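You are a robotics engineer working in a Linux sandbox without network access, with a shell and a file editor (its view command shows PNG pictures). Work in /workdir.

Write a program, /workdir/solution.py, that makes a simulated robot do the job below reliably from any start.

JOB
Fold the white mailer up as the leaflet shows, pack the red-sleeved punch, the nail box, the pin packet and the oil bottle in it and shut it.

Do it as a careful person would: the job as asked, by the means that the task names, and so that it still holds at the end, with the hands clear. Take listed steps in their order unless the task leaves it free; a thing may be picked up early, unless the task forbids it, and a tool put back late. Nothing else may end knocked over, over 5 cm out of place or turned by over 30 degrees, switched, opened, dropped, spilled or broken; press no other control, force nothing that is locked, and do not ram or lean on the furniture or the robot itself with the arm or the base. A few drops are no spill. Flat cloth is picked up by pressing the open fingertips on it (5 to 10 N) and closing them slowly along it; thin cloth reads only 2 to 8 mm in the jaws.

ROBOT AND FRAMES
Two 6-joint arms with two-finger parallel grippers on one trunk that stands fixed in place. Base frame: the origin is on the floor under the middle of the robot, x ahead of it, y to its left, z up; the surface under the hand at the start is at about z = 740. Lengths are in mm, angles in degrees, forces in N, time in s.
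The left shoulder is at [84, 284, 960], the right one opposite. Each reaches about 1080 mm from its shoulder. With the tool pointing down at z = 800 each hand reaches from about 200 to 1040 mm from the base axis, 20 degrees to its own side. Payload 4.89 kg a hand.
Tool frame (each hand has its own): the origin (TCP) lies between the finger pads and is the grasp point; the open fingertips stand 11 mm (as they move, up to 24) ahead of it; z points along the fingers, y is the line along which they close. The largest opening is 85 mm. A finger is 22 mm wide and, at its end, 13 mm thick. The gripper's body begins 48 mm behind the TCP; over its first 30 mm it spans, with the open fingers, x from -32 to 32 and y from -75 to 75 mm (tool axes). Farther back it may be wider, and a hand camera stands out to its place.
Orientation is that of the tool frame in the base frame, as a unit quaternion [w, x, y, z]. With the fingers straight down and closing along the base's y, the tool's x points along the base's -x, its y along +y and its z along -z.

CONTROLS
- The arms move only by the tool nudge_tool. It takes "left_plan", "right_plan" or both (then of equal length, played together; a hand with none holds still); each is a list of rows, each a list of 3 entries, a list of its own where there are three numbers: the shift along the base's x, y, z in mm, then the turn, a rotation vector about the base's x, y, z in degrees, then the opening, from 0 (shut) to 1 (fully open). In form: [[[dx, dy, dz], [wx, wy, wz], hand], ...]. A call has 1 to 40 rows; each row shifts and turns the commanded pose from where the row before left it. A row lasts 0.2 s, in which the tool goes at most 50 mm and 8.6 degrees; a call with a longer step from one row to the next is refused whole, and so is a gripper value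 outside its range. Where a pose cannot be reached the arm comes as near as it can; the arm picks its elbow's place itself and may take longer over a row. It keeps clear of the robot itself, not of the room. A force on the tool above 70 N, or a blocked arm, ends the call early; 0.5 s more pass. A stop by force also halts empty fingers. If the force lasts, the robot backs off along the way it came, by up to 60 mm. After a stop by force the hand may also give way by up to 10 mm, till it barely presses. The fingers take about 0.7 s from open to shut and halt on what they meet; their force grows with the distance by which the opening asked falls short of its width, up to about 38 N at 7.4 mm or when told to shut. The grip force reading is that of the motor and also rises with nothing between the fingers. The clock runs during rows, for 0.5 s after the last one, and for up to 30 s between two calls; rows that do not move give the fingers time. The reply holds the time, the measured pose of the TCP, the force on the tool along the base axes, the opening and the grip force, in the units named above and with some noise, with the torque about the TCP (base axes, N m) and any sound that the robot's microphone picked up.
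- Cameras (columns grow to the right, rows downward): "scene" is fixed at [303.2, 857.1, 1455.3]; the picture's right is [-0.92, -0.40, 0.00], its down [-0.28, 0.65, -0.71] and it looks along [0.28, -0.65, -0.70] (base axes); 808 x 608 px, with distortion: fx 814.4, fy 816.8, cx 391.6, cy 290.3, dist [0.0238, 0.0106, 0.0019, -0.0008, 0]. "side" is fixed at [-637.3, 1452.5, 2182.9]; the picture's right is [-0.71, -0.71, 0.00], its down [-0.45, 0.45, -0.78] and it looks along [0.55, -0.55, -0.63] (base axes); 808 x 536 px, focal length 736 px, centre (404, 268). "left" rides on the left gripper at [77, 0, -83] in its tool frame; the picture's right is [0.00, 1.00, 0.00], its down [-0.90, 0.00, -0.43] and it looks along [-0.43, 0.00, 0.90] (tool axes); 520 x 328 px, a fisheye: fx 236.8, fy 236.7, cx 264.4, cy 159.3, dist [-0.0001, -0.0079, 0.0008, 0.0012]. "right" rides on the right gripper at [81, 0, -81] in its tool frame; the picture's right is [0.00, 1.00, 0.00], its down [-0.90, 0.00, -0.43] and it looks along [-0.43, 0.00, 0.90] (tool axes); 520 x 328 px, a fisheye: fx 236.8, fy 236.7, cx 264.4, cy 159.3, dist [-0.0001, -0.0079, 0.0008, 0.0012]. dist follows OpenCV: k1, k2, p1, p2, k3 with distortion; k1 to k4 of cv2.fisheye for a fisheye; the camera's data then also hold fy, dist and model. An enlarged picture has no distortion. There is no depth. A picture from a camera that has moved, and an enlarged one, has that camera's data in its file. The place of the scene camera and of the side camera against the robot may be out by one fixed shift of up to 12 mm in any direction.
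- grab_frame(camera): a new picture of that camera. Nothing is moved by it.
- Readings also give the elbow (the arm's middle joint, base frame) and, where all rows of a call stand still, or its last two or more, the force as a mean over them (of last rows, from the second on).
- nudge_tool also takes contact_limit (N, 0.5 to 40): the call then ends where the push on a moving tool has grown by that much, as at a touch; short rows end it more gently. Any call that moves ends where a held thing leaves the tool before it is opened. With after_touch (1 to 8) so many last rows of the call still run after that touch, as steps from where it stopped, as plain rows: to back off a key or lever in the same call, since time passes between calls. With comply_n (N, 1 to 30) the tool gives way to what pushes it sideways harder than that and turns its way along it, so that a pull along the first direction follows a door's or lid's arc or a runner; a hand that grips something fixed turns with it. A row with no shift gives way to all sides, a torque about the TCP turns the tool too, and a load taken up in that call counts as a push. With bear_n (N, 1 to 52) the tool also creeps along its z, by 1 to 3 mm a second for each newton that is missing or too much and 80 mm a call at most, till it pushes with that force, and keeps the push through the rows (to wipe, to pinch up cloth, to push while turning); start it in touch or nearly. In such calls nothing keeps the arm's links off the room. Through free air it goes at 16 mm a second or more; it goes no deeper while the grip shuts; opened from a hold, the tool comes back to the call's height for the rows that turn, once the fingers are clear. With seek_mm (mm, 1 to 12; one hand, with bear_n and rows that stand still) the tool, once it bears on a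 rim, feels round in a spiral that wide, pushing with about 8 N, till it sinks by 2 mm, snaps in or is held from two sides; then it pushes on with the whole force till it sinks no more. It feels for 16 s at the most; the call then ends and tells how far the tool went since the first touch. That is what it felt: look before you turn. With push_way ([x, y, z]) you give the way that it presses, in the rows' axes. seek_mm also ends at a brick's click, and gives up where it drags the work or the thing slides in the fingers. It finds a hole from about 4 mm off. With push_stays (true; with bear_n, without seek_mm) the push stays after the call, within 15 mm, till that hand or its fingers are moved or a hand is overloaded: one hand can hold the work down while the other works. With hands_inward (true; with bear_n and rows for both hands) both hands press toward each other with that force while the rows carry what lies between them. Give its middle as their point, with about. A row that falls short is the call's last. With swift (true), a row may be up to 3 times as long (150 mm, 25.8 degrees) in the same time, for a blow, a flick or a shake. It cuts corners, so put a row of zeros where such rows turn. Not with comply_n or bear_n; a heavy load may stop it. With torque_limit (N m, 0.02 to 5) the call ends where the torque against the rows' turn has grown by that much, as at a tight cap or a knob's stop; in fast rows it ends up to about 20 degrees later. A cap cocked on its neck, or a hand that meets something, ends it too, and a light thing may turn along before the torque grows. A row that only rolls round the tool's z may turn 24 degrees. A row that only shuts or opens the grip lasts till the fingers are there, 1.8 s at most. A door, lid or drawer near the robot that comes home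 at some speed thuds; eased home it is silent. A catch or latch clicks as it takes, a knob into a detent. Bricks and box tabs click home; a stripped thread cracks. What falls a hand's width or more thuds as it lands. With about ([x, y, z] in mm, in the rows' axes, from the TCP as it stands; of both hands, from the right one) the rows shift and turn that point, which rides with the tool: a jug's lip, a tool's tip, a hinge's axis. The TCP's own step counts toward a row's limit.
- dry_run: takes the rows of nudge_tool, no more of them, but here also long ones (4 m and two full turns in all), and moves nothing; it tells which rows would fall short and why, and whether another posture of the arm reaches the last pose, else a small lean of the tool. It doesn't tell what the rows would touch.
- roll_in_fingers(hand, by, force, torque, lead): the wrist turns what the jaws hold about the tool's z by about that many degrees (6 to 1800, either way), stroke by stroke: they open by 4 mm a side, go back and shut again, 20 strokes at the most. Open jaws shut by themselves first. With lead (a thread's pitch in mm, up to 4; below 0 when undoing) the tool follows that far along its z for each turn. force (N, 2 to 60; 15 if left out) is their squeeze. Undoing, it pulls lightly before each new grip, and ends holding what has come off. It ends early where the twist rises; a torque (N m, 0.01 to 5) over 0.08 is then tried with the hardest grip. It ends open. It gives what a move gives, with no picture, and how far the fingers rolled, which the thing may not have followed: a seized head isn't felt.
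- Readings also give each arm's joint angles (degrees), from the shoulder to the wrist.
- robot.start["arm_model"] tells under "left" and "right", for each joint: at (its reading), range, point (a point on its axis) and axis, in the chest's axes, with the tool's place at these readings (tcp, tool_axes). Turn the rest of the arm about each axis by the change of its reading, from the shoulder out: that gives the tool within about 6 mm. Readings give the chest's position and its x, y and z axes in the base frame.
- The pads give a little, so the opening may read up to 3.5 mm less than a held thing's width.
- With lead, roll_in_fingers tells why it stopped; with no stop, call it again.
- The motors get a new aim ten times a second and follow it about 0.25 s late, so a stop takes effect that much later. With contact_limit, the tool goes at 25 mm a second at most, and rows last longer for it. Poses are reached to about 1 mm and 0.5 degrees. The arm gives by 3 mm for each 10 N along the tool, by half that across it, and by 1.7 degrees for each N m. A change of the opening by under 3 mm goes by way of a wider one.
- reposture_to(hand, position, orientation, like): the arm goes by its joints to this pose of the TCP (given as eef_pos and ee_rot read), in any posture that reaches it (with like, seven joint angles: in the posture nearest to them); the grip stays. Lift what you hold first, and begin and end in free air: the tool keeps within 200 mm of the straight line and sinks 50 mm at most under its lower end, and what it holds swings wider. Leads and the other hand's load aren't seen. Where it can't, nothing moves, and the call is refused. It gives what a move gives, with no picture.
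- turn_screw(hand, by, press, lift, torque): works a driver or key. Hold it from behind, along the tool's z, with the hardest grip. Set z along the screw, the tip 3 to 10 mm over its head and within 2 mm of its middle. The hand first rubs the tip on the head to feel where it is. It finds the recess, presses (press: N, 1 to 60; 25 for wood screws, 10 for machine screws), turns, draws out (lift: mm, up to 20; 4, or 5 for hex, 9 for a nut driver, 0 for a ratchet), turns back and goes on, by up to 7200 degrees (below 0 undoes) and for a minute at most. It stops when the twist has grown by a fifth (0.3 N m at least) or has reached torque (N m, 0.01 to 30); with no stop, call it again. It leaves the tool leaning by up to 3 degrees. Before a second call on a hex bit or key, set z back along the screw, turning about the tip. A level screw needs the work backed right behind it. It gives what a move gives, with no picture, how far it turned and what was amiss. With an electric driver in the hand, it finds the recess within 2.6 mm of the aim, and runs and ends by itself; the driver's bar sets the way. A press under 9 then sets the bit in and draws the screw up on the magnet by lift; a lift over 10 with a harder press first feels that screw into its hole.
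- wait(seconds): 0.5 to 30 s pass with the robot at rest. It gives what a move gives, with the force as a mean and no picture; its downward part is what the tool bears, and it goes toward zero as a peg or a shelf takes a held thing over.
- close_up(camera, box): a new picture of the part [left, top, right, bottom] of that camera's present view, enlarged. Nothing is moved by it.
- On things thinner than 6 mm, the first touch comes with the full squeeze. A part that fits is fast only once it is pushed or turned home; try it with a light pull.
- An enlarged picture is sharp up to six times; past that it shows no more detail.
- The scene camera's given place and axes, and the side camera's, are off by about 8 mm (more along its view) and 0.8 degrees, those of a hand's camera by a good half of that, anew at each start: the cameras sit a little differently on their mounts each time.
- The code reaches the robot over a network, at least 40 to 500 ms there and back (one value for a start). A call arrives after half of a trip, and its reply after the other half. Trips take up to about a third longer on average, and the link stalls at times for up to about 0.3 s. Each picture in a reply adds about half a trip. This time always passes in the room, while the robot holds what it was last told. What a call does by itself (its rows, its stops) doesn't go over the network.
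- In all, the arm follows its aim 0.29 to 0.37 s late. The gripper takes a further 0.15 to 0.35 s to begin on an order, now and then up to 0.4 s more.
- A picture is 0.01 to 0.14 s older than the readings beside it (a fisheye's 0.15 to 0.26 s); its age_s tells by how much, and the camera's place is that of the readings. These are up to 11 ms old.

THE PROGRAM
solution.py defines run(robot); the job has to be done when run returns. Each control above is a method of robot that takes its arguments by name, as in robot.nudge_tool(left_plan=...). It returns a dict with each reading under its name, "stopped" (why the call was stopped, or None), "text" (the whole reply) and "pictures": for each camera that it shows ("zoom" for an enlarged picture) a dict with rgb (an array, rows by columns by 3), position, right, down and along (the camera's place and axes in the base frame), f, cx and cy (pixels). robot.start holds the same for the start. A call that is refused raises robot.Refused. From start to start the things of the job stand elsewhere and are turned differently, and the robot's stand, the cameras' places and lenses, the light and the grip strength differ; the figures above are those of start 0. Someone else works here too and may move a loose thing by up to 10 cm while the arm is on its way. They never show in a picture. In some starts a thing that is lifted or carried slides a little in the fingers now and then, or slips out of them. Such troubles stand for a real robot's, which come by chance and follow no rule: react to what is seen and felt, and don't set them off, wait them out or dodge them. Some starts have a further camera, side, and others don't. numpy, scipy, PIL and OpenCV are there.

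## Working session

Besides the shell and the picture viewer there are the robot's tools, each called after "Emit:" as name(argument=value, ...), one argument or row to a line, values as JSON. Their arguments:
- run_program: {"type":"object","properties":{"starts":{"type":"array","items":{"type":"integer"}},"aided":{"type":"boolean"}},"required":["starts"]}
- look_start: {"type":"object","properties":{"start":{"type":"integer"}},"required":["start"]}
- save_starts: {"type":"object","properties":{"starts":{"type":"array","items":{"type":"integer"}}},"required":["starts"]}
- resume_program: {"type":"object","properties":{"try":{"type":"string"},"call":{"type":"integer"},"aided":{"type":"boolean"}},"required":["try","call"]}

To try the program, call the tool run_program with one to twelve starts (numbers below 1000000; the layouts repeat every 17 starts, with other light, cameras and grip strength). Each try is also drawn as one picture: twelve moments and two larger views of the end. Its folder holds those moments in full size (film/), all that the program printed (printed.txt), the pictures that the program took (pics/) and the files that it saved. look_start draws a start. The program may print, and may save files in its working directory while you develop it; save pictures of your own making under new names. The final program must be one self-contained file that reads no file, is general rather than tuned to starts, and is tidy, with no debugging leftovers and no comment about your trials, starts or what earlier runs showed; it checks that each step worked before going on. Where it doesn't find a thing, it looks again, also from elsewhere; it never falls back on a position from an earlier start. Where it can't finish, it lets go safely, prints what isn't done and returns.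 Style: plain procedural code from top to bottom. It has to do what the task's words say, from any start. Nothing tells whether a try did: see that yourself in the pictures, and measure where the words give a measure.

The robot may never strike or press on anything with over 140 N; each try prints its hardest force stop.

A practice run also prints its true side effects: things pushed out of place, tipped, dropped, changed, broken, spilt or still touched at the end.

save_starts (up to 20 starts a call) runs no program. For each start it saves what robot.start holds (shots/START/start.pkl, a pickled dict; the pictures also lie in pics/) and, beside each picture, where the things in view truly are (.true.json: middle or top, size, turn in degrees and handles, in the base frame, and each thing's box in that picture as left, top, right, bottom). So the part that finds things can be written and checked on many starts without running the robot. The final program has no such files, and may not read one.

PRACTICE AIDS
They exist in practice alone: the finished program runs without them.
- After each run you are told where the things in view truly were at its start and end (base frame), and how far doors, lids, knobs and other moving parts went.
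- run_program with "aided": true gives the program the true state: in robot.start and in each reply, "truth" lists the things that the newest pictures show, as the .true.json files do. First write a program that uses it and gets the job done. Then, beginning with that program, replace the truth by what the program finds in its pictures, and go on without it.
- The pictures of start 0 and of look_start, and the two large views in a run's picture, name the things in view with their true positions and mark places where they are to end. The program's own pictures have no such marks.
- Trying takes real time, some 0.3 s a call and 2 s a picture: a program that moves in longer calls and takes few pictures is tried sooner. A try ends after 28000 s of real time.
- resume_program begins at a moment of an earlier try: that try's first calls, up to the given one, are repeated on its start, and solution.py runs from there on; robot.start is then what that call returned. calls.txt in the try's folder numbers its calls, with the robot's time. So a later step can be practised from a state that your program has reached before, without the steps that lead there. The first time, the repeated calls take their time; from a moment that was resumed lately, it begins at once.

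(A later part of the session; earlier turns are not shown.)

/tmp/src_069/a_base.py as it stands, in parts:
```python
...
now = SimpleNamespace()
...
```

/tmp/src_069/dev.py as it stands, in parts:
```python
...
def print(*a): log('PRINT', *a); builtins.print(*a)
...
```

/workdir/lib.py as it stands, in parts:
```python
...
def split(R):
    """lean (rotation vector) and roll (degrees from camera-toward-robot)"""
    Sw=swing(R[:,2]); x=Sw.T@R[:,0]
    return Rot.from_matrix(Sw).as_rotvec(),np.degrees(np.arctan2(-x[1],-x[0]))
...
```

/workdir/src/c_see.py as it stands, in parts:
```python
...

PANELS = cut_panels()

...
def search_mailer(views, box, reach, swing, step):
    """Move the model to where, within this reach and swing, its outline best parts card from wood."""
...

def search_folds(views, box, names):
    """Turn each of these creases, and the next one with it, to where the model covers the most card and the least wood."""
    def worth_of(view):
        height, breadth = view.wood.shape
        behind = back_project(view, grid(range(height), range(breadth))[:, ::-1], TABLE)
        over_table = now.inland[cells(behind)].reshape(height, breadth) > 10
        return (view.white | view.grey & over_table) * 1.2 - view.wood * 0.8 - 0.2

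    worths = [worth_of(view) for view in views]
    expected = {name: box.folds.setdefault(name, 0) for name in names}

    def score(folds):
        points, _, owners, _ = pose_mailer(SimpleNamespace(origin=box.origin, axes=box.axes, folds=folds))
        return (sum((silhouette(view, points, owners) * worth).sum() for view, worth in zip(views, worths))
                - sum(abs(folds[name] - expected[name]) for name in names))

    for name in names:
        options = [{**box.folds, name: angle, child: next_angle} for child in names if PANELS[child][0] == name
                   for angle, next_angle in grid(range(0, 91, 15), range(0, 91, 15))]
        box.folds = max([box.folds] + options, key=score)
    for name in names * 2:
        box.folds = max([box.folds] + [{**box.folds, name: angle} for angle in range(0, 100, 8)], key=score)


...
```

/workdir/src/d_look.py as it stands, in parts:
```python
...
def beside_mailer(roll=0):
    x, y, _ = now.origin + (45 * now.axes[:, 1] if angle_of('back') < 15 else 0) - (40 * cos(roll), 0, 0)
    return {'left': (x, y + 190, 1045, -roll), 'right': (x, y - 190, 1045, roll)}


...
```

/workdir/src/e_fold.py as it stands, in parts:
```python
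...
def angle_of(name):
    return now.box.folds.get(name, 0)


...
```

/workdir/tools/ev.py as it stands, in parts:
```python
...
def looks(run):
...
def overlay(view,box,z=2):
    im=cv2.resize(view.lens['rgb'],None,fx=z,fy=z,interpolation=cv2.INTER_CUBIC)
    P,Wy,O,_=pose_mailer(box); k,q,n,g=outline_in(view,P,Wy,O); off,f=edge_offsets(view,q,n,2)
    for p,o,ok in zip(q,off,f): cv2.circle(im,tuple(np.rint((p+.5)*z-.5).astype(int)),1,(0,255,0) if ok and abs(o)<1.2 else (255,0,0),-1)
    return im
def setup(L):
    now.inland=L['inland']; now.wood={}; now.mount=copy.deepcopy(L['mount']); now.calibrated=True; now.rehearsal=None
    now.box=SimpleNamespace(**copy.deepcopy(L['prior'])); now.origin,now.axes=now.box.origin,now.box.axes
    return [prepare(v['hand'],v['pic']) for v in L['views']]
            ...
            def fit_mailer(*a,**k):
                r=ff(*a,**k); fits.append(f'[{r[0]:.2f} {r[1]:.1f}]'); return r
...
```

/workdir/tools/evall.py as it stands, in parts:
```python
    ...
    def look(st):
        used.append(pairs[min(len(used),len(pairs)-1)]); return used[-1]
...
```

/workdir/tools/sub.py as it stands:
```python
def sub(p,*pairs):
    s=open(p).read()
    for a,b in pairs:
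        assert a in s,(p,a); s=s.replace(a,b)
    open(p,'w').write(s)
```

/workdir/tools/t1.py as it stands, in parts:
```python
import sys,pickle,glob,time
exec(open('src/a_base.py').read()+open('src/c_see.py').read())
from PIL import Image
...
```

```bash
cd /workdir; cat src/g_shut.py src/h_plan.py
```

```text
# ---------------------------------------------------------------- shutting the lid
# Here the lid's lean is counted from the upright toward the front wall.

def lid_way(lean):
    return vec(0, -sin(lean), cos(lean))


def on_lid(lean, reach):
    return vec(0, 61, 62.5) + reach * lid_way(lean)


def on_tuck(lean, bent, reach, u, face=0):
    return on_lid(lean, 115) + reach * lid_way(lean + bent) + face * lid_way(lean + bent + 90) + (u, 0, 0)


def fold_wings():
    """Grip both wings from above, turn them in and lower the lid until they are between the side walls."""
    def at_wing(side, lean, bent, opening=0, away=0, rows=1):
        work_on(side)
        outward = vec(cos(bent), 0, 0) + sin(bent) * lid_way(lean + 90)
        axes = pointing(outward, -lid_way(lean) * cos(12) - outward * sin(12))
        return at(on_lid(lean, 76) + (96.8, 0, 0) + 26 * outward - away * axes[:, 2], axes, opening, rows=rows)

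    def both(*poses):
        move({hand: [at_wing(side, *pose) for pose in poses] for hand, side in zip(HANDS, (-1, 1))})

    lean = angle_of('back') + angle_of('lid') - 88
    bent = {side: angle_of(name) for side, name in ((-1, 'left wing'), (1, 'right wing'))}
    sides = dict(zip(HANDS, (-1, 1)))
    move({hand: over(hand, at_wing(side, lean, bent[side], 36, 60), 240)
          + [at_wing(side, lean, bent[side], 36, rows=3), at_wing(side, lean, bent[side], rows=4), stay(2)]
          for hand, side in sides.items()})
    for hand in HANDS:
        check_hold(hand, 1.5, 6, 'its wing')
    both(*[(0, a) for a in range(6, 97, 6) if a > min(bent.values())])
    both(*[(a, 95 if a < 40 else 92) for a in range(4, 57, 4)], (56, 92, 0, 0, 10))
    now.held.clear()
    both((56, 90, 24, 0, 3), (50, 90, 24, 70, 3), (20, 60, 24, 110))
    now.box.folds.update({'lid': 34, 'left wing': 86, 'right wing': 86})
    for hand, side in sides.items():
        work_on(side)
        move({hand: [at((210, -50, 250), UPRIGHT, 24)]})


def back_up(hand):
    """Stand the open fingers behind the back wall, so that the light box cannot slide away."""
    z = unit((0.3, -0.72, -1))
    axes = pointing(np.cross(np.cross(z, (0, -1, 0)), z), z)
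    move({hand: [at((-270, -20, 200), UPRIGHT, 76)]
          + [at(point, axes, 76, x=11, rows=rows) for point, rows in
             (((-240, 110, 120), 1), ((15, 100, 80), 1), ((15, 80, 42), 3), ((15, 62.5, 42), 4))] + [stay(1)]})


def crease_tuck(hand, lean):
    """Grip the tuck from the side and bend it in."""
    def at_tuck(lean, bent, opening=0, away=0, rows=1):
        way = lid_way(lean + bent)
        axes = pointing(way, vec(-cos(22), 0, 0) + sin(22) * way)
        return at(on_tuck(lean, bent, 46, 74) - away * axes[:, 2], axes, opening, rows=rows)

    aside = leaning(50, (1, 0.7, 0), (0, -1, 0))
    move({hand: [at((230, 20, 230), aside, 76), at_tuck(lean, 0, 76, 60), at_tuck(lean, 0, 76, rows=3),
                 at_tuck(lean, 0, rows=7), stay(2)]})
    check_hold(hand, 1.5, 6, 'the tuck')
    move({hand: [at_tuck(35 + a / 10, a) for a in range(5, 71, 5)]
          + [at_tuck(43.5, 85, rows=4), at_tuck(44.7, 97, rows=4), stay(3), at_tuck(38, 50, rows=8)]})
    now.held.clear()
    move({hand: [at_tuck(38, 50, 24, rows=3), at_tuck(38, 50, 24, 60, 2), at((200, -50, 220), aside, 46)]})
    now.box.folds['tuck'] = 50


def shut_lid():
    """Crease the tuck, steer it behind the front wall with one finger and press the lid down."""
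    def finger(point, lean=20, opening=46, which=1, rows=1):
        axes = leaning(lean, (0, -1, 0), (1, 0, 0))
        return at(point, axes, opening, y=which * opening / 2 * np.sign(-axes[1, 1]), rows=rows)

    def behind_tuck(bent, above=0, rows=1):
        return finger(on_tuck(33 + 0.22 * (bent - 45), bent, 38, 35, -1.5) + above * UP, rows=rows)

    fence, folder = work_on(-1)
    back_up(fence)
    if angle_of('tuck') < 30:
        crease_tuck(folder, angle_of('lid') + angle_of('back') - 86.5)
    move({folder: [finger((150, -70, 195)), behind_tuck(45, 25), behind_tuck(45, rows=3)]
          + [behind_tuck(a) for a in range(50, 116, 5)]
          + [stay(1), finger((35, -47, 82), rows=6), finger((35, -49, 70), rows=5), stay(1)]})
    resync(fence)
    move({folder: [finger((35, -6, 85), 0, 72, -1, 6), stay(1)],
          fence: [shifted(fence, now.axes @ (0, 25, 10), 3), shifted(fence, now.axes @ (100, 40, 100), 3)]})
    move({folder: [finger((35, -6, 66), 0, 72, -1, 8), stay(1)]})
    bear(folder, 12, [stay(15)])
    move({folder: [shifted(folder, 15 * UP, 5), shifted(folder, 100 * UP, 2)], fence: [at((-220, 20, 200), UPRIGHT, 76)]})
    now.box.folds.update(back=91, lid=87, tuck=92)


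# ---------------------------------------------------------------- room on the table

CELL = 5
CELLS = grid(np.arange(100, 1200, CELL), np.arange(-850, 950, CELL), [TABLE]).reshape(220, -1, 3)
LEVELS = np.array([8, 24, 42, 60, *range(80, 301, 20), 900], np.float32)


def cells(points):
    index = np.rint((points[..., :2] - CELLS[0, 0, :2]) / CELL).astype(np.int32)
    return np.clip(index[..., 0], 0, CELLS.shape[0] - 1), np.clip(index[..., 1], 0, CELLS.shape[1] - 1)


def distance_from(mask):
    return cv2.distanceTransform((mask == 0).astype(np.uint8), cv2.DIST_L2, 5).clip(0, 400) * CELL


def raised(heights, points, height):
    """A height map with a block of this height standing over the points."""
    block = np.zeros_like(heights)
    cv2.fillConvexPoly(block, cv2.convexHull(np.stack(cells(points)[::-1], -1)), float(height))
    return np.maximum(heights, block)


def footprint(name, thing):
    """Points over a thing's footprint; the punch's takes in its shaft and its rest."""
    length, across, ahead = (176, 54, 27) if name == 'punch' else (*thing.size[:2], 0)
    if name == 'oil bottle':
        length, ahead = 72, 10
    local = grid(np.linspace(-length / 2, length / 2, 5) + ahead, (-across / 2, across / 2))
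    return thing.centre + local @ np.stack([thing.way, np.cross(UP, thing.way)])


def with_things(heights, without=None):
    for name, thing in now.things.items():
        if name != without:
            heights = raised(heights, footprint(name, thing), thing.size[2] + 6 * (name == 'punch'))
    return heights


def with_mailer(heights, box):
    points, _, owners, _ = pose_mailer(box)
    for name in PANELS:
        heights = raised(heights, points[owners == name], max(CARD, points[owners == name, 2].max() - TABLE))
    return heights


def map_table(views):
    """Whatever is not wood, mailer or thing is an obstacle; white ones rise backward like the leaflet.

    Behind the table stands a wall.
    """
    def count(masks):
        return sum(lookup(mask, project(view, CELLS)).astype(int) for view, mask in zip(views, masks))

    def solid(mask, size):
        return cv2.morphologyEx(mask.astype(np.uint8), cv2.MORPH_OPEN, np.ones((size, size), np.uint8)) > 0

    def largest(mask):
        _, labels, stats, _ = cv2.connectedComponentsWithStats(mask.astype(np.uint8))
        return labels == 1 + np.argmax([*stats[1:, cv2.CC_STAT_AREA], 0])

    wood, shown = count([view.wood for view in views]), count([view.lit for view in views])
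    white, empty = count([view.card for view in views]) > 0.55 * shown, np.zeros(wood.shape, np.float32)
    bare, blank = wood > 0.55 * shown, with_mailer(empty, now.box) > 0
    now.inland = distance_from(raised(empty, CELLS[largest(solid(bare | blank, 5)) & solid(bare, 3)], 1) == 0)
    known = distance_from(with_mailer(with_things(empty), now.box)) < 12
    taken = solid(np.maximum.accumulate(now.inland > 15, 0) & (wood == 0) & ~known, 3)
    depth = np.cumsum(taken, 0)
    depth -= np.maximum.accumulate(depth * ~taken, 0)
    least = np.where(distance_from(white) < 25, 20, 85)
    now.fixed = (np.clip(1.5 * CELL * depth, least, 280) * taken).astype(np.float32)
    now.fixed[np.flatnonzero(now.inland.any(1))[-1] + 1:] = LEVELS[-1]


def field_of(heights):
    """For each level, how far each cell is from what stands that high."""
    return np.stack([distance_from(heights > low) for low in [0, *LEVELS[:-1]]], -1)


def obstacles(without=None):
    return field_of(with_mailer(with_things(now.fixed, without), now.box))


def gap(field, points):
    return np.hypot(field[cells(points)], np.maximum(points[..., 2:].astype(np.float32) - TABLE - LEVELS, 0)).min(-1)


def hand_balls(hand, place, axes, opening):
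    """The middles and radii of balls that cover the hand and the wrist, and the arm's strain."""
    opening = np.asarray(opening, float)
    half, reach = opening / 2, finger_reach(opening)
    parts = [(0, s * y, z, r) for s in (1, -1) for y, z, r in ((half + 5, reach - 10, 11), (half + 16, reach - 50, 16), (56, -72, 23))]
    parts += [(0, 0, -75, 34), (0, 0, -140, 45), (78, 0, -88, 28)]
    local = np.stack([np.stack(np.broadcast_arrays(*part, opening), -1) for part in parts], -2)
    strain, _, wrist = posture(hand, place, axes)
    middles = place[..., None, :] + local[..., :3] @ np.swapaxes(axes, -1, -2)
    return np.concatenate([middles, wrist], -2), np.array([part[3] for part in parts] + [58] * 3), strain


def pose_cost(hand, field, place, axes, opening, margin=20):
    """How far the hand comes within the margin of an obstacle, or the arm is past its easy range."""
    middles, radii, strain = hand_balls(hand, place, axes, opening)
    return np.maximum((margin + radii - gap(field, middles)).max(-1), strain)


def path_cost(costs):
    return costs.max(-1) + 3 * costs.mean(-1)


def rehearse(steps, place, folds):
    """The poses of each hand and the mailer's points in these steps at this place. Nothing moves."""
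    kept = dict(now.aim), now.box, now.origin, now.axes
    set_frame(place, -90)
    now.box = SimpleNamespace(origin=now.origin, axes=now.axes, folds=dict(folds))
    now.rehearsal, points = {hand: [] for hand in HANDS}, []
    go_to(beside_mailer())
    now.rehearsal = {hand: [] for hand in HANDS}
    for step, arguments, _ in steps:
        points.append(pose_mailer(now.box)[0][::3])
        step(*arguments)
        go_to(beside_mailer())
    result = SimpleNamespace(hands={hand: [np.array(part) for part in zip(*poses[::2])] for hand, poses in now.rehearsal.items()},
                             mailer=np.unique(np.vstack(points), axis=0), box=now.box)
    (now.aim, now.box, now.origin, now.axes), now.rehearsal = kept, None
    return result


def choose_place(steps, folds, wish):
    """The place nearest to the wished one at which these steps keep clear of what must not be moved."""
    trial = rehearse(steps, wish, folds)
    field = field_of(raised(now.fixed, footprint('punch', now.things['punch']), 38))

    def cost(shift):
        floor = trial.box.origin + shift + grid((-60, 60), (-110, 110), [0])
        return (sum(path_cost(pose_cost(hand, field, place + shift, axes, opening, 25))
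                    for hand, (place, axes, opening) in trial.hands.items())
                + path_cost(np.maximum(25 - gap(field, trial.mailer + shift), 0))
                + 3 * max(0, 15 - now.inland[cells(floor)].min()) + np.linalg.norm(shift * (2, 1, 0)) / 40)

    best = np.zeros(3)
    for step, count in ((30, 8), (10, 2)):
        best = min(best + step * grid(range(-2, 3), range(-count, count + 1), [0]), key=cost)
    return wish + best[:2]


def clear_the_way(trials):
    """Move aside each small thing that lies where the work will go on, or where it would be hard to pick up."""
    busy = np.zeros(now.fixed.shape, np.uint8)
    for trial in trials:
        balls = [hand_balls(hand, *poses)[:2] for hand, poses in trial.hands.items()] + [(trial.mailer, 8)]
        for middles, radii in balls:
            radii = np.broadcast_to(radii, middles.shape[:-1])
            low = middles[..., 2] - radii < TABLE + 36
            for x, y, radius in zip(*cells(middles[low]), radii[low]):
                cv2.circle(busy, (int(y), int(x)), int(np.ceil(radius / CELL)), 1, -1)
    room = distance_from(busy)
    for name in sorted(list(THINGS)[1:], key=lambda name: -now.things[name].centre[1]):
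        for _ in range(3):
            thing, here = now.things[name], obstacles(without=name)
            later = field_of(with_mailer(with_things(now.fixed, name), trials[-1].box))
            others = np.array([other.centre for other in now.things.values() if other is not thing])

            def cost(centres, way, spare):
                points = footprint(name, SimpleNamespace(centre=centres[:, None], way=way, size=thing.size))
                tips = centres * (1, 1, 0) + (TABLE + 8) * UP
                grips = [pose_cost('left', later, *tip_at(tips, leaning(18, s * way), thing.size[1] + 24)[:3], spare) for s in (1, -1)]
                return np.maximum(spare - room[cells(points)].min(-1), 0) + np.minimum(*grips), points

            if cost(thing.centre[None], thing.way, 8)[0][0] < 1:
                break
            centres, options = grid(range(400, 820, 15), range(0, 720, 15), [thing.centre[2]]), []
            for way in map(flat, range(0, 180, 30)):
                costs, points = cost(centres, way, 30)
                apart = np.linalg.norm(centres[:, None] - others, axis=-1).min(-1)
                costs += (np.maximum(25 - here[cells(points)][..., 0].min(-1), 0) + np.maximum(100 - apart, 0)
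                          + 3 * np.maximum(25 - now.inland[cells(points)].min(-1), 0)
                          + np.linalg.norm(centres - thing.centre, axis=-1) / 100)
                options.append((costs.min(), centres[costs.argmin()], way))
            if attempt(shift_thing, name, *min(options, key=lambda option: option[0])[1:]):
                break
        else:
            raise Trouble(f'the {name} could not be moved aside')


def move_blank(routes, height):
    """Carry the blank at this height along the cheapest route, with the hand and the slots that suit it best.

    A route is an extra cost and the poses (x, y, yaw) that the blank passes through.
    """
    field, options, grips = field_of(with_things(now.fixed)), [], {}
    blank = pose_mailer(SimpleNamespace(origin=0.6 * height * UP, axes=np.eye(3), folds={}))[0][::8]
    for side in (1, -1):
        work_on(side)
        grip, axes, _, _ = at_slots(height)
        grips[side] = now.axes.T @ (grip - now.origin), now.axes.T @ axes
    for extra, poses in routes:
        poses = np.array([(*now.origin[:2], heading(now.axes[:, 0])), *poses])
        path = np.vstack([np.linspace(a, b, int(np.linalg.norm((b - a) / (25, 25, 6))) + 2) for a, b in zip(poses, poses[1:])])
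        turns = spin(np.outer(np.radians(path[:, 2]), UP))
        origins = path * (1, 1, 0) + TABLE * UP
        extra += path_cost(np.maximum(30 - gap(field, origins[:, None] + blank @ turns.swapaxes(1, 2)), 0).max(-1)) + len(path) / 10
        options += [(extra + 2 * path_cost(pose_cost(hand, field, origins + turns @ grip, turns @ axes, 36)), hand, side, path)
                    for hand in HANDS for side, (grip, axes) in grips.items()]
    _, hand, side, path = min(options, key=lambda option: option[0])
    park(HANDS[hand == 'left'])
    work_on(side)
    pinch_slots(hand)
    way = [at_slots(height, rows=6)]
    for x, y, yaw in path:
        set_frame((x, y), yaw)
        way.append(at_slots(height))
    move({hand: way + [stay(2), at_slots(min(12, height), rows=6), at_slots(5, rows=2)]}, step=25, swing=6.5)
    let_go(hand, 48, 60)


def slide_blank_off():
    move_blank([(0, [(*(now.origin + 110 * flat(way))[:2], heading(now.axes[:, 0]))]) for way in range(0, 360, 15)], 9)


def bring_blank(place):
    """Bring the blank to its place with the front wall toward the robot; if it lies far out, in two goes."""
    yaw = heading(now.axes[:, 0])
    turned = yaw + wrap(-90 - yaw)
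    routes = [(0, [(*via, yaw), (*via, goal), (*place, goal)])
              for via in [now.origin[:2], place, *grid(range(420, 701, 70), range(-200, 151, 70))]
              for goal in (turned - 360, turned, turned + 360) if abs(goal - yaw) < 330]
    move_blank(routes + [(60, [(*via, yaw)]) for via in grid((560, 620), (-100, -30, 40))], 75)
```

```bash
cd /workdir; cat src/dev.py; cat tools/ev.py tools/evall.py; cat mk2 sm lg; nproc; df -h . | tail -1
```

```text
# DEV
import zlib, base64, pickle, builtins, sys, time, traceback, copy
DEV = SimpleNamespace(T={}, n=0, data=[], scene=None, t=0, truth=False, extra=False, shots=True, stop=None, probe=())
TN = {'front': 'front wall', 'back': 'back wall', 'lid': 'lid', 'tuck': 'tuck flap'}
for _s in ('left ', 'right '):
    TN.update({_s + a: _s + b for a, b in (('front ear', 'front ear'), ('back ear', 'back ear'), ('wing', 'lid wing'), ('outer', 'outer wall'), ('top', 'wall top'), ('inner', 'inner wall'))})
ab = lambda n: ''.join(w[0] for w in n.split()) if ' ' in n else n[:2]
def log(*a):
    with open('log.txt', 'a') as f: f.write(f'{DEV.n} {DEV.t:.0f}s ' + ' '.join(str(x) for x in a) + '\n')
def print(*a): log('PRINT', *a); builtins.print(*a)
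def fm(v, d=0): return ','.join(f'{x:.{d}f}' for x in v)
def probe(s, pt):
    if DEV.scene is None: DEV.scene = s.r.grab_frame(camera='scene')['pictures']['scene']
    c = DEV.scene; d = now.origin + now.axes @ pt[:3] - c['position']; z = d @ c['along']; t = DEV.t
    x, y, w = c['cx'] + c['f'] * (d @ c['right']) / z, c['cy'] + c['f'] * (d @ c['down']) / z, c['f'] * pt[3] / z
    s.note(dict(s.r.close_up(camera='scene', box=[int(b) for b in (x - w, y - .75 * w, x + w, y + .75 * w)]), t=t))
class Proxy:
    def __init__(s, r): s.r = r; s.start = r.start; s.Refused = r.Refused; s.note(r.start)
    def note(s, r):
        DEV.t = r.get('t', DEV.t)
        for t in r.get('truth') or []: DEV.T[t['name'].replace('white mailer ', '').replace('red-sleeved ', '')] = dict(t, t=DEV.t)
    def __getattr__(s, k):
        def call(**kw):
            r = getattr(s.r, k)(**kw); DEV.n += 1; s.note(r)
            if k == 'nudge_tool':
                for pt in DEV.probe: probe(s, pt)
                f = sys._getframe(); names = []
                while f: names.append(f'{f.f_code.co_name}:{f.f_lineno}'); f = f.f_back
                at_ = '<'.join(n for n in names[2:5] if not n.startswith(('<', 'dev_')))
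                extra = [l[:150] for l in r['text'].split('\n') if not re.match(r"(t:|(left|right)(_| joints allow)|chest|stops so far|stopped|hardest press|$)", l)]
                if r['stopped'] or extra: log('   *', at_, str(r['stopped'] or '')[11:80], *extra)
                with open('trace.txt', 'a') as f:
                    o = f'{DEV.n} {at_}'
                    for h in HANDS:
                        w, x, y, z = r[h + '_ee_rot']; R = Rotation.from_quat([x, y, z, w]).as_matrix(); B, O = getattr(now, 'axes', np.eye(3)), getattr(now, 'origin', 0)
                        o += f" |{h[0].upper() if h + '_plan' in kw else h[0]} {fm(B.T @ (r[h + '_eef_pos'] + R[:, 2] * finger_reach(min(85, r[h + '_width'])) - O))} w{r[h + '_width']} F{fm(B.T @ r[h + '_contact_force'])}"
                    m = DEV.T.get('white mailer')
                    if m: o += f" M{fm(B.T @ (m['centre'] - O * np.ones(3)))} y{m['yaw']:.0f} t{m['tilt']} " + ' '.join(f"{ab(n)}{DEV.T[t]['now']:.0f}" for n, t in TN.items() if t in DEV.T and DEV.T[t]['t'] == DEV.t and abs(DEV.T[t]['now']) > 2)
                    f.write(o + '\n')
            return r
        return call
def scene_shot(half=230):
    if not DEV.shots: return
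    if DEV.scene is None: DEV.scene = now.robot.grab_frame(camera='scene')['pictures']['scene']
    c = DEV.scene; d = getattr(now, 'origin', vec(600, 0, 740)) + 60 * UP - c['position']; z = d @ c['along']
    x, y, w = c['cx'] + c['f'] * (d @ c['right']) / z, c['cy'] + c['f'] * (d @ c['down']) / z, c['f'] * half / z; H, W = c['rgb'].shape[:2]
    try: now.robot.close_up(camera='scene', box=[int(b) for b in (max(0, x - w), max(0, y - .75 * w), min(W, x + w), min(H, y + .75 * w))])
    except Exception as e: log('no shot', e)
def true_box():
    m = DEV.T.get('white mailer')
    return m and SimpleNamespace(origin=vec(*m['centre'][:2], TABLE), axes=turn(UP, m['yaw']), folds={n: DEV.T[t]['now'] for n, t in TN.items() if t in DEV.T})
def report(tag, worked=()):
    t, b = true_box(), now.box
    s = f"{tag} at {fm(b.origin[:2])} {heading(b.axes[:, 0]):.1f}"
    if t:
        s += f" err {fm(t.axes.T @ (b.origin - t.origin) * (1, 1, 1), 1)} {wrap(heading(b.axes[:, 0]) - heading(t.axes[:, 0])):.1f}"
        s += ' ' + ' '.join(f"{ab(n)}={b.folds.get(n, 0):.0f}/{t.folds[n]:.0f}" for n in t.folds if n in worked or abs(b.folds.get(n, 0) - t.folds[n]) > 6)
    else: s += ' ' + ' '.join(f"{ab(n)}={b.folds.get(n, 0):.0f}" for n in worked)
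    log(s, ' '.join(DEV.fits)); DEV.fits = []
DEV.fits = []
def hook(name):
    def deco(g):
        f = globals()[name]
        def dev_call(*a, **k): return f(*a, **k) if now.rehearsal is not None else g(f, *a, **k)
        dev_call.__name__ = name; globals()[name] = dev_call
    return deco
def dump():
    with open('data.pkl', 'ab') as f:
        while DEV.data: pickle.dump(DEV.data.pop(0), f)
def plain(o): return {k: copy.deepcopy(v) for k, v in vars(o).items()}
@hook('fit_mailer')
def dev_fit(f, *a, **k):
    r = f(*a, **k); DEV.fits.append(f'[{r[0]:.2f} {r[1]:.1f}]'); return r
@hook('snap')
def dev_snap(f, hand):
    v = f(hand); DEV.data.append(dict(kind='view', n=DEV.n, hand=hand, pic=v.lens, T=copy.deepcopy(DEV.T), t=DEV.t)); return v
@hook('look_at_mailer')
def dev_look(f, worked=()):
    prior = plain(now.box); prior.update(origin=now.origin, axes=now.axes)
    DEV.data.append(dict(kind='look', n=DEV.n, prior=prior, worked=list(worked), mount=copy.deepcopy(now.mount)))
    if DEV.truth:
        views = look(beside_mailer(0)); box = now.box; box.origin, box.axes = now.origin, now.axes
        search_mailer(views, box, 12, 4, 4); search_folds(views, box, list(worked)); fit_mailer(views, box, {n: 8 if n in worked else 2 for n in list(PANELS)[1:]})
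        if DEV.extra: look(beside_mailer(70))
        scene_shot(); report('look', worked); now.box = true_box(); set_frame(now.box.origin, heading(now.box.axes[:, 0])); dump(); return views
    try: views = f(worked)
    finally: report('look', worked); dump()
    keep_state()
    return views
@hook('find_blank')
def dev_find(f, views=None):
    try: return f(views)
    finally: report('find'); dump()
@hook('calibrate')
def dev_cal(f):
    DEV.data.append(dict(kind='calibrate', n=DEV.n))
    try: return f()
    finally: report('calibrate'); dump()
def thing_err(name, t):
    T = DEV.T.get(name); s = f'{name} {fm(t.centre[:2])} m{t.misfit:.1f} h{t.size[2]}'
    return s + (f" err {fm((turn(UP, T['yaw']).T @ (t.centre - T['centre']))[:2] + ({'punch': 27, 'oil bottle': 10}.get(name, 0), 0), 1)} {wrap(heading(t.way) - T['yaw']):.0f}" if T else '')
@hook('spot_thing')
def dev_spot(f, name, views, near=None):
    t = f(name, views, near)
    if t is None or near is not None: log('  spot', thing_err(name, t) if t else name + ' NONE')
    return t
@hook('map_table')
def dev_map(f, views):
    f(views); log('things', ' | '.join(thing_err(n, t) for n, t in now.things.items()))
    DEV.data.append(dict(kind='map', fixed=now.fixed, inland=now.inland, things={n: plain(t) for n, t in now.things.items()}, box=plain(now.box))); dump()
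@hook('choose_place')
def dev_place(f, *a):
    v = f(*a); log('place', fm(v)); return v
@hook('shift_thing')
def dev_shift(f, *a):
    log('shift', a[0], fm(a[1][:2]), f'{heading(a[2]):.0f}'); f(*a)
@hook('withdraw')
def dev_withdraw(f):
    scene_shot(); f()
@hook('is_in_tray')
def dev_in(f, name, views):
    v = f(name, views); T = DEV.T.get(name)
    log('in tray', name, v, f"{fm(now.axes.T @ (T['centre'] - now.origin))} y{T['yaw']} t{T['tilt']}" if T else ''); return v
@hook('make_room')
def dev_room(f):
    DEV.places = f(); return DEV.places
def keep_state():
    d = {k: copy.deepcopy(v) for k, v in vars(now).items() if k in ('mount', 'wood', 'calibrated', 'fixed', 'inland', 'origin', 'axes', 'side')}
    d.update(box=plain(now.box), things={n: plain(t) for n, t in now.things.items()}, places=getattr(DEV, 'places', None))
    with open('states.pkl', 'ab') as f: pickle.dump((DEV.n, zlib.compress(pickle.dumps(d))), f)
def restore(robot, blob, n):
    d = pickle.loads(zlib.decompress(base64.b85decode(blob))); DEV.n = n; DEV.places = d.pop('places')
    vars(now).update(robot=robot, reply=robot.start, held={}, clicks=0, rehearsal=None, **d)
    now.box = SimpleNamespace(**now.box); now.things = {n: SimpleNamespace(**t) for n, t in now.things.items()}
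    now.aim = {hand: (*measured(hand), min(FULL, width(hand))) for hand in HANDS}
    return DEV.places
real_run = run
def run(robot):
    try: real_run(Proxy(robot))
    except Trouble as e: print('STOP', e); withdraw()
    except Exception: log(traceback.format_exc()[-900:]); builtins.print('CRASH')
    dump()
"""offline check of look_at_mailer on saved data: tools/ev.py RUN... [-v n]"""
import sys,pickle,glob,time,copy
exec(''.join(open(f).read() for f in sorted(glob.glob('src/[a-i]_*.py'))))
from PIL import Image
TN = {'front': 'front wall', 'back': 'back wall', 'lid': 'lid', 'tuck': 'tuck flap'}
for _s in ('left ', 'right '):
    TN.update({_s + a: _s + b for a, b in (('front ear', 'front ear'), ('back ear', 'back ear'), ('wing', 'lid wing'), ('outer', 'outer wall'), ('top', 'wall top'), ('inner', 'inner wall'))})
ab = lambda n: ''.join(w[0] for w in n.split()) if ' ' in n else n[:2]
def stream(f):
    out=[]
    with open(f,'rb') as h:
        while True:
            try: out.append(pickle.load(h))
            except EOFError: return out
def looks(run):
    for f in sorted(glob.glob(f'runs/{run}*/data.pkl')):
        cur=None; inland=None
        for r in stream(f)+[dict(kind='end')]:
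            if r['kind']=='map': inland=r['inland']
            if r['kind']=='view':
                if cur and len(cur['views'])<6 and r['n']-cur['last']<=3: cur['views'].append(r); cur['last']=r['n']
            else:
                if cur and cur['views']: yield cur
                cur=dict(r,inland=inland,views=[],last=r['n']+1,run=f.split('/')[1]) if r['kind']=='look' else None
def overlay(view,box,z=2):
    im=cv2.resize(view.lens['rgb'],None,fx=z,fy=z,interpolation=cv2.INTER_CUBIC)
    P,Wy,O,_=pose_mailer(box); k,q,n,g=outline_in(view,P,Wy,O); off,f=edge_offsets(view,q,n,2)
    for p,o,ok in zip(q,off,f): cv2.circle(im,tuple(np.rint((p+.5)*z-.5).astype(int)),1,(0,255,0) if ok and abs(o)<1.2 else (255,0,0),-1)
    return im
def setup(L):
    now.inland=L['inland']; now.wood={}; now.mount=copy.deepcopy(L['mount']); now.calibrated=True; now.rehearsal=None
    now.box=SimpleNamespace(**copy.deepcopy(L['prior'])); now.origin,now.axes=now.box.origin,now.box.axes
    return [prepare(v['hand'],v['pic']) for v in L['views']]
def line(L,b):
    T=L['views'][-1]['T']; m=T.get('white mailer')
    if not m: return ' '.join(f"{ab(n)}={b.folds.get(n,0):.0f}" for n in b.folds)
    A=turn(UP,m['yaw']); e=A.T@(b.origin-vec(*m['centre'][:2],TABLE))
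    tf={n:T[t]['now'] for n,t in TN.items() if t in T}
    return f"err {e[0]:.1f},{e[1]:.1f} {wrap(heading(b.axes[:,0])-m['yaw']):.1f} "+' '.join(f"{ab(n)}={b.folds.get(n,0):.0f}/{tf[n]:.0f}" for n in tf if n in L['worked'] or abs(b.folds.get(n,0)-tf[n])>6)
if __name__=='__main__':
    args=sys.argv[1:]; show=None
    if '-v' in args: i=args.index('-v'); show=int(args[i+1]); args=args[:i]
    for run in args:
        for L in looks(run):
            if show and L['n']!=show: continue
            if L['worked']==['left outer']: L['worked'].append('left top')
            V=setup(L); pairs=[V[i:i+2] for i in range(0,len(V),2)]; used=[]; fits=[]
            def look(st):
                used.append(pairs[min(len(used),len(pairs)-1)]); return used[-1]
            ff=fit_mailer
            def fit_mailer(*a,**k):
                r=ff(*a,**k); fits.append(f'[{r[0]:.2f} {r[1]:.1f}]'); return r
            t=time.time()
            try: look_at_mailer(L['worked']); s=''
            except Trouble as e: s='TROUBLE'
            fit_mailer=ff
            print(L['run'],L['n'],line(L,now.box),*fits,s,f'{time.time()-t:.1f}s')
            if show: Image.fromarray(np.hstack([overlay(v,now.box,2)[:,120:920] for v in used[-1]])).save('v/s.png')
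"""offline: all saved looks; prints only the poor ones. tools/evall.py RUN... [-k substring of worked]"""
import sys
exec(open('tools/ev.py').read().split("if __name__")[0])
from multiprocessing import Pool
cv2.setNumThreads(1)
def one(L):
    global look, fit_mailer
    V=setup(L); pairs=[V[i:i+2] for i in range(0,len(V),2)]; used=[]; fits=[]
    def look(st):
        used.append(pairs[min(len(used),len(pairs)-1)]); return used[-1]
    ff=fit_mailer
    def fit_mailer(*a,**k):
        r=ff(*a,**k); fits.append(f'[{r[0]:.2f} {r[1]:.1f}]'); return r
    try: look_at_mailer(L['worked']); s=''
    except Trouble as e: s='TROUBLE'
    fit_mailer=ff
    T=L['views'][-1]['T']; m=T.get('white mailer'); b=now.box
    if not m: return None
    e=np.linalg.norm(b.origin[:2]-m['centre'][:2]); t=L['views'][-1]['t']
    fe=max([abs(b.folds.get(n,0)-T[TN[n]]['now']) for n in L['worked'] if TN[n] in T and T[TN[n]]['t']>t-3]+[0])
    return e,fe,len(fits),f"{L['run']} {L['n']} {line(L,b)} {' '.join(fits)} {s}"
if __name__=='__main__':
    args=sys.argv[1:]; key=None
    if '-k' in args: i=args.index('-k'); key=args[i+1]; args=args[:i]
    R=[]
    with Pool(2) as p:
        for run in args:
            for f in sorted(glob.glob(f'runs/{run}*/data.pkl')):
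                R+=[r for r in p.map(one,[L for L in looks(f.split('/')[1]) if key is None or key in ' '.join(L['worked'])],1) if r]
    for e,fe,n,s in R:
        if e>2.7 or fe>11 or n>1: print(s[:170])
    E=np.array([r[:2] for r in R]); print(len(R),'pos',np.percentile(E[:,0],(50,90,100)).round(1),'fold',np.percentile(E[:,1],(50,90,100)).round(1))
#!/bin/bash
cd /workdir; cat src/[a-i]_*.py "$@" > solution.py; python3 -m py_compile solution.py; wc -l solution.py
#!/bin/bash
# short summary of runs: only unusual lines
cd /workdir; for d in runs/$1*; do echo "== $d"; grep -E "PRINT|\*|NONE|False|Traceback|Error" $d/log.txt | grep -v "heard: click" | grep -v "[0-9]  hardest press" | cut -c1-${2:-170}; grep -c "heard: click" $d/log.txt | tr '\n' ' '; echo "clicks; looks $(grep -c ' look at' $d/log.txt); $(grep ' look at' $d/log.txt | tail -1 | cut -c1-150)"; done
#!/bin/bash
n=${1:-$(ls /workdir/runs | tail -1 | cut -c1-3)}
for d in /workdir/runs/${n}*; do echo $(basename $d) $(date +%H:%M); cat $d/log.txt | cut -c1-${2:-230}; tail -5 $d/printed.txt 2>/dev/null| cut -c1-300; done
2
/dev/vda        252G  2.6G   79G   4% /
```

```bash
cd /workdir; ls runs | tail -12; python3 tools/ev.py 072_start21 | tail -8; python3 tools/ev.py 072_start21 -v 259
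```

```text
071_start4
072_start18
072_start19
072_start21
072_start24
072_start25
072_start26
072_start28
072_start29
072_start30
072_start31
072_start33
072_start21 206 err 0.0,-0.2 0.2 fr=96/86 [0.93 0.7]  0.3s
072_start21 222 err -0.1,-0.1 0.3 fr=96/86 [0.91 0.7]  0.3s
072_start21 236 err 0.2,0.3 0.3 fr=96/86 [0.91 0.7]  0.3s
072_start21 250 err 0.1,0.7 -0.3 fr=96/86 [0.90 0.7]  0.3s
072_start21 259 err -0.2,0.3 -0.3 fr=96/86 li=28/29 lw=50/83 rw=86/82 [0.68 0.7] [0.92 0.9]  3.3s
072_start21 269 err 0.3,-0.2 0.2 fr=96/86 ba=93/86 li=27/28 lw=93/82 rw=86/82 [0.78 0.7]  1.3s
072_start21 276 err 0.2,-0.9 0.2 fr=97/86 li=28/27 lw=90/82 rw=86/82 [0.79 0.7]  1.5s
072_start21 283 err -0.8,-0.7 -0.6 fr=97/86 li=22/21 lw=73/70 rw=74/72 [0.79 0.7]  1.5s
072_start21 259 err -0.2,0.3 -0.3 fr=96/86 li=28/29 lw=50/83 rw=86/82 [0.68 0.7] [0.92 0.9]  2.9s
```

View /workdir/v/s.png

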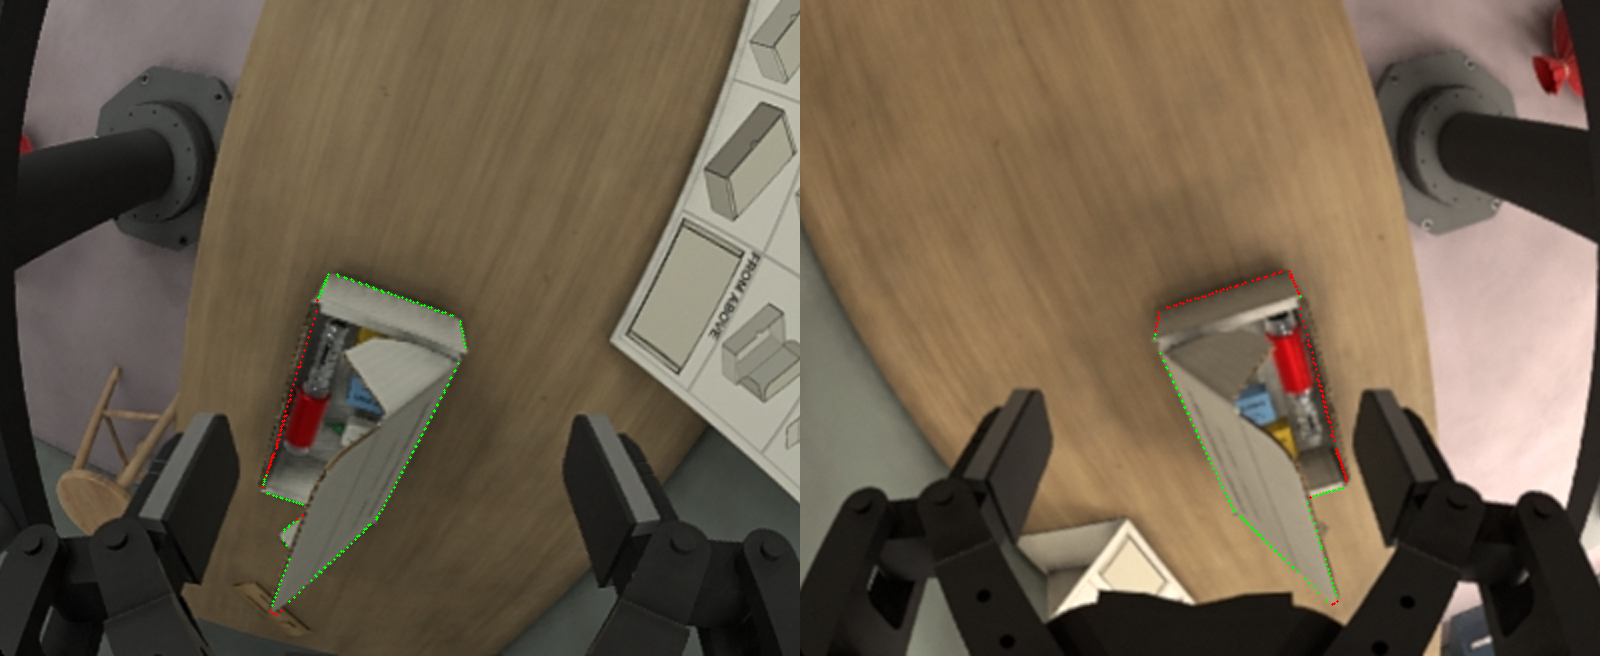

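```bash
cd /workdir; cat tools/sub.py; python3 - <<'E'
import sys; sys.path.insert(0,'tools')
from sub import sub
sub('src/c_see.py',
('''def search_folds(views, box, names):
    """Turn each of these creases, and the next one with it, to where the model covers the most card and the least wood."""
''','''def search_folds(views, box, expected):
    """Turn each of these creases, and the next one with it, to where the model covers most card and least wood.

    A crease leaves its expected angle only as far as the pictures speak for that.
    """
'''),
('''    worths = [worth_of(view) for view in views]
    expected = {name: box.folds.setdefault(name, 0) for name in names}
''','''    worths, names = [worth_of(view) for view in views], list(expected)
    box.folds = {**expected, **box.folds}
'''),
('''                - sum(abs(folds[name] - expected[name]) for name in names))
''','''                - PRIOR * sum(abs(folds[name] - expected[name]) for name in names))
'''),
('''    for name in names * 2:
        box.folds = max([box.folds] + [{**box.folds, name: angle} for angle in range(0, 100, 8)], key=score)
''','''    for name in names * 2:
        box.folds = max([box.folds] + [{**box.folds, name: angle} for angle in (expected[name], *range(0, 100, 8))], key=score)
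'''))
sub('src/d_look.py',
('''    box = now.box
    box.origin, box.axes = now.origin, now.axes
    for roll, reach, swing, step in ((0, 12, 4, 4), (70, 42, 12, 6), (0, 135, 36, 9)):
        views = look(beside_mailer(roll))
        search_mailer(views, box, reach, swing, step)
        search_folds(views, box, list(worked))
''','''    box, views, expected = now.box, [], {name: angle_of(name) for name in worked}
    box.origin, box.axes = now.origin, now.axes
    for roll, reach, swing, step in ((0, 12, 4, 4), (70, 42, 12, 6), (0, 135, 36, 9)):
        views = (views if roll else []) + look(beside_mailer(roll))
        search_mailer(views, box, reach, swing, step)
        search_folds(views, box, expected)
'''))
E
sed -i 's/^PANELS = cut_panels()/PANELS = cut_panels()\nimport os; PRIOR = float(os.environ.get("PRIOR", 3))/' src/c_see.py
PRIOR=3 python3 tools/evall.py 072 067 068 069
```

```text
def sub(p,*pairs):
    s=open(p).read()
    for a,b in pairs:
        assert a in s,(p,a); s=s.replace(a,b)
    open(p,'w').write(s)
072_start19 275 err -1.1,-1.0 0.5 li=28/28 lw=84/82 rw=87/82 [0.66 0.8] [0.76 0.6] 
072_start19 285 err -0.3,-0.3 0.3 li=24/27 lw=70/82 rw=86/82 [0.69 0.8] [0.68 0.6] [0.72 0.8] 
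072_start21 259 err -0.3,0.6 -0.3 fr=96/86 ba=92/86 li=28/29 lw=85/83 rw=85/82 [0.68 0.7] [0.74 0.5] 
072_start30 278 err 0.2,5.9 0.1 li=82/91 tu=98/88 [0.76 0.8] 
068_start5 152 err 0.3,0.0 0.2 ba=83/85 lbe=89/81 lo=52/51 lt=55/56 li=86/38 rt=-12/-2 ri=-2/-14 [0.88 0.7] 
069_start16 187 err -0.4,-0.1 -0.5 ba=73/71 lt=-9/-1 li=-1/-13 rbe=81/69 ro=48/48 rt=-15/-2 ri=-0/-15 [0.91 0.7] 
069_start16 222 err -0.3,-0.6 0.0 ro=47/71 rt=37/2 ri=32/61 [0.95 0.7] 
069_start16 235 err -0.2,-0.1 0.1 lt=90/82 li=89/97 ro=46/66 rt=72/1 ri=2/71 [0.93 0.7] 
069_start16 248 err -2.0,-0.5 0.2 lt=89/83 li=89/96 ro=33/53 rt=80/-1 ri=-7/73 [0.26 1.7] [0.27 1.2] [0.92 0.7] 
069_start4 173 err 1.3,-0.7 -0.7 ro=46/38 rt=15/64 ri=55/2 [0.85 0.7] 
069_start4 190 err 6.1,-0.8 0.0 rfe=89/101 rbe=89/100 ro=51/66 rt=78/65 ri=87/2 [0.74 1.2] 
318 pos [0.9 1.5 6.1] fold [ 0.   5.6 84.9]
```

```bash
cd /workdir; cat > /tmp/v.py <<'E'
import sys
exec(open('tools/ev.py').read().split("if __name__")[0])
run,n=sys.argv[1],int(sys.argv[2])
for L in looks(run):
    if L['n']!=n: continue
    V=setup(L); V=V[:2]; box=now.box
    search_mailer(V,box,12,4,4); search_folds(V,box,{k:angle_of(k) for k in L['worked']}); print(fit_mailer(V,box,{name: 8 if name in L['worked'] else 2 for name in list(PANELS)[1:]}))
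    top=[overlay(v,box,3)[150:800,400:1160] for v in V]
    bot=[cv2.resize((np.stack([v.wood,v.card,v.grey],-1)*255).astype(np.uint8),None,fx=3,fy=3,interpolation=0)[150:800,400:1160] for v in V]
    Image.fromarray(np.vstack([np.hstack(top),np.hstack(bot)])).save('v/s.png')
E
python3 /tmp/v.py 072_start19 275
```

```text
(np.float64(0.6551724137931034), np.float64(0.798303446282717))
```

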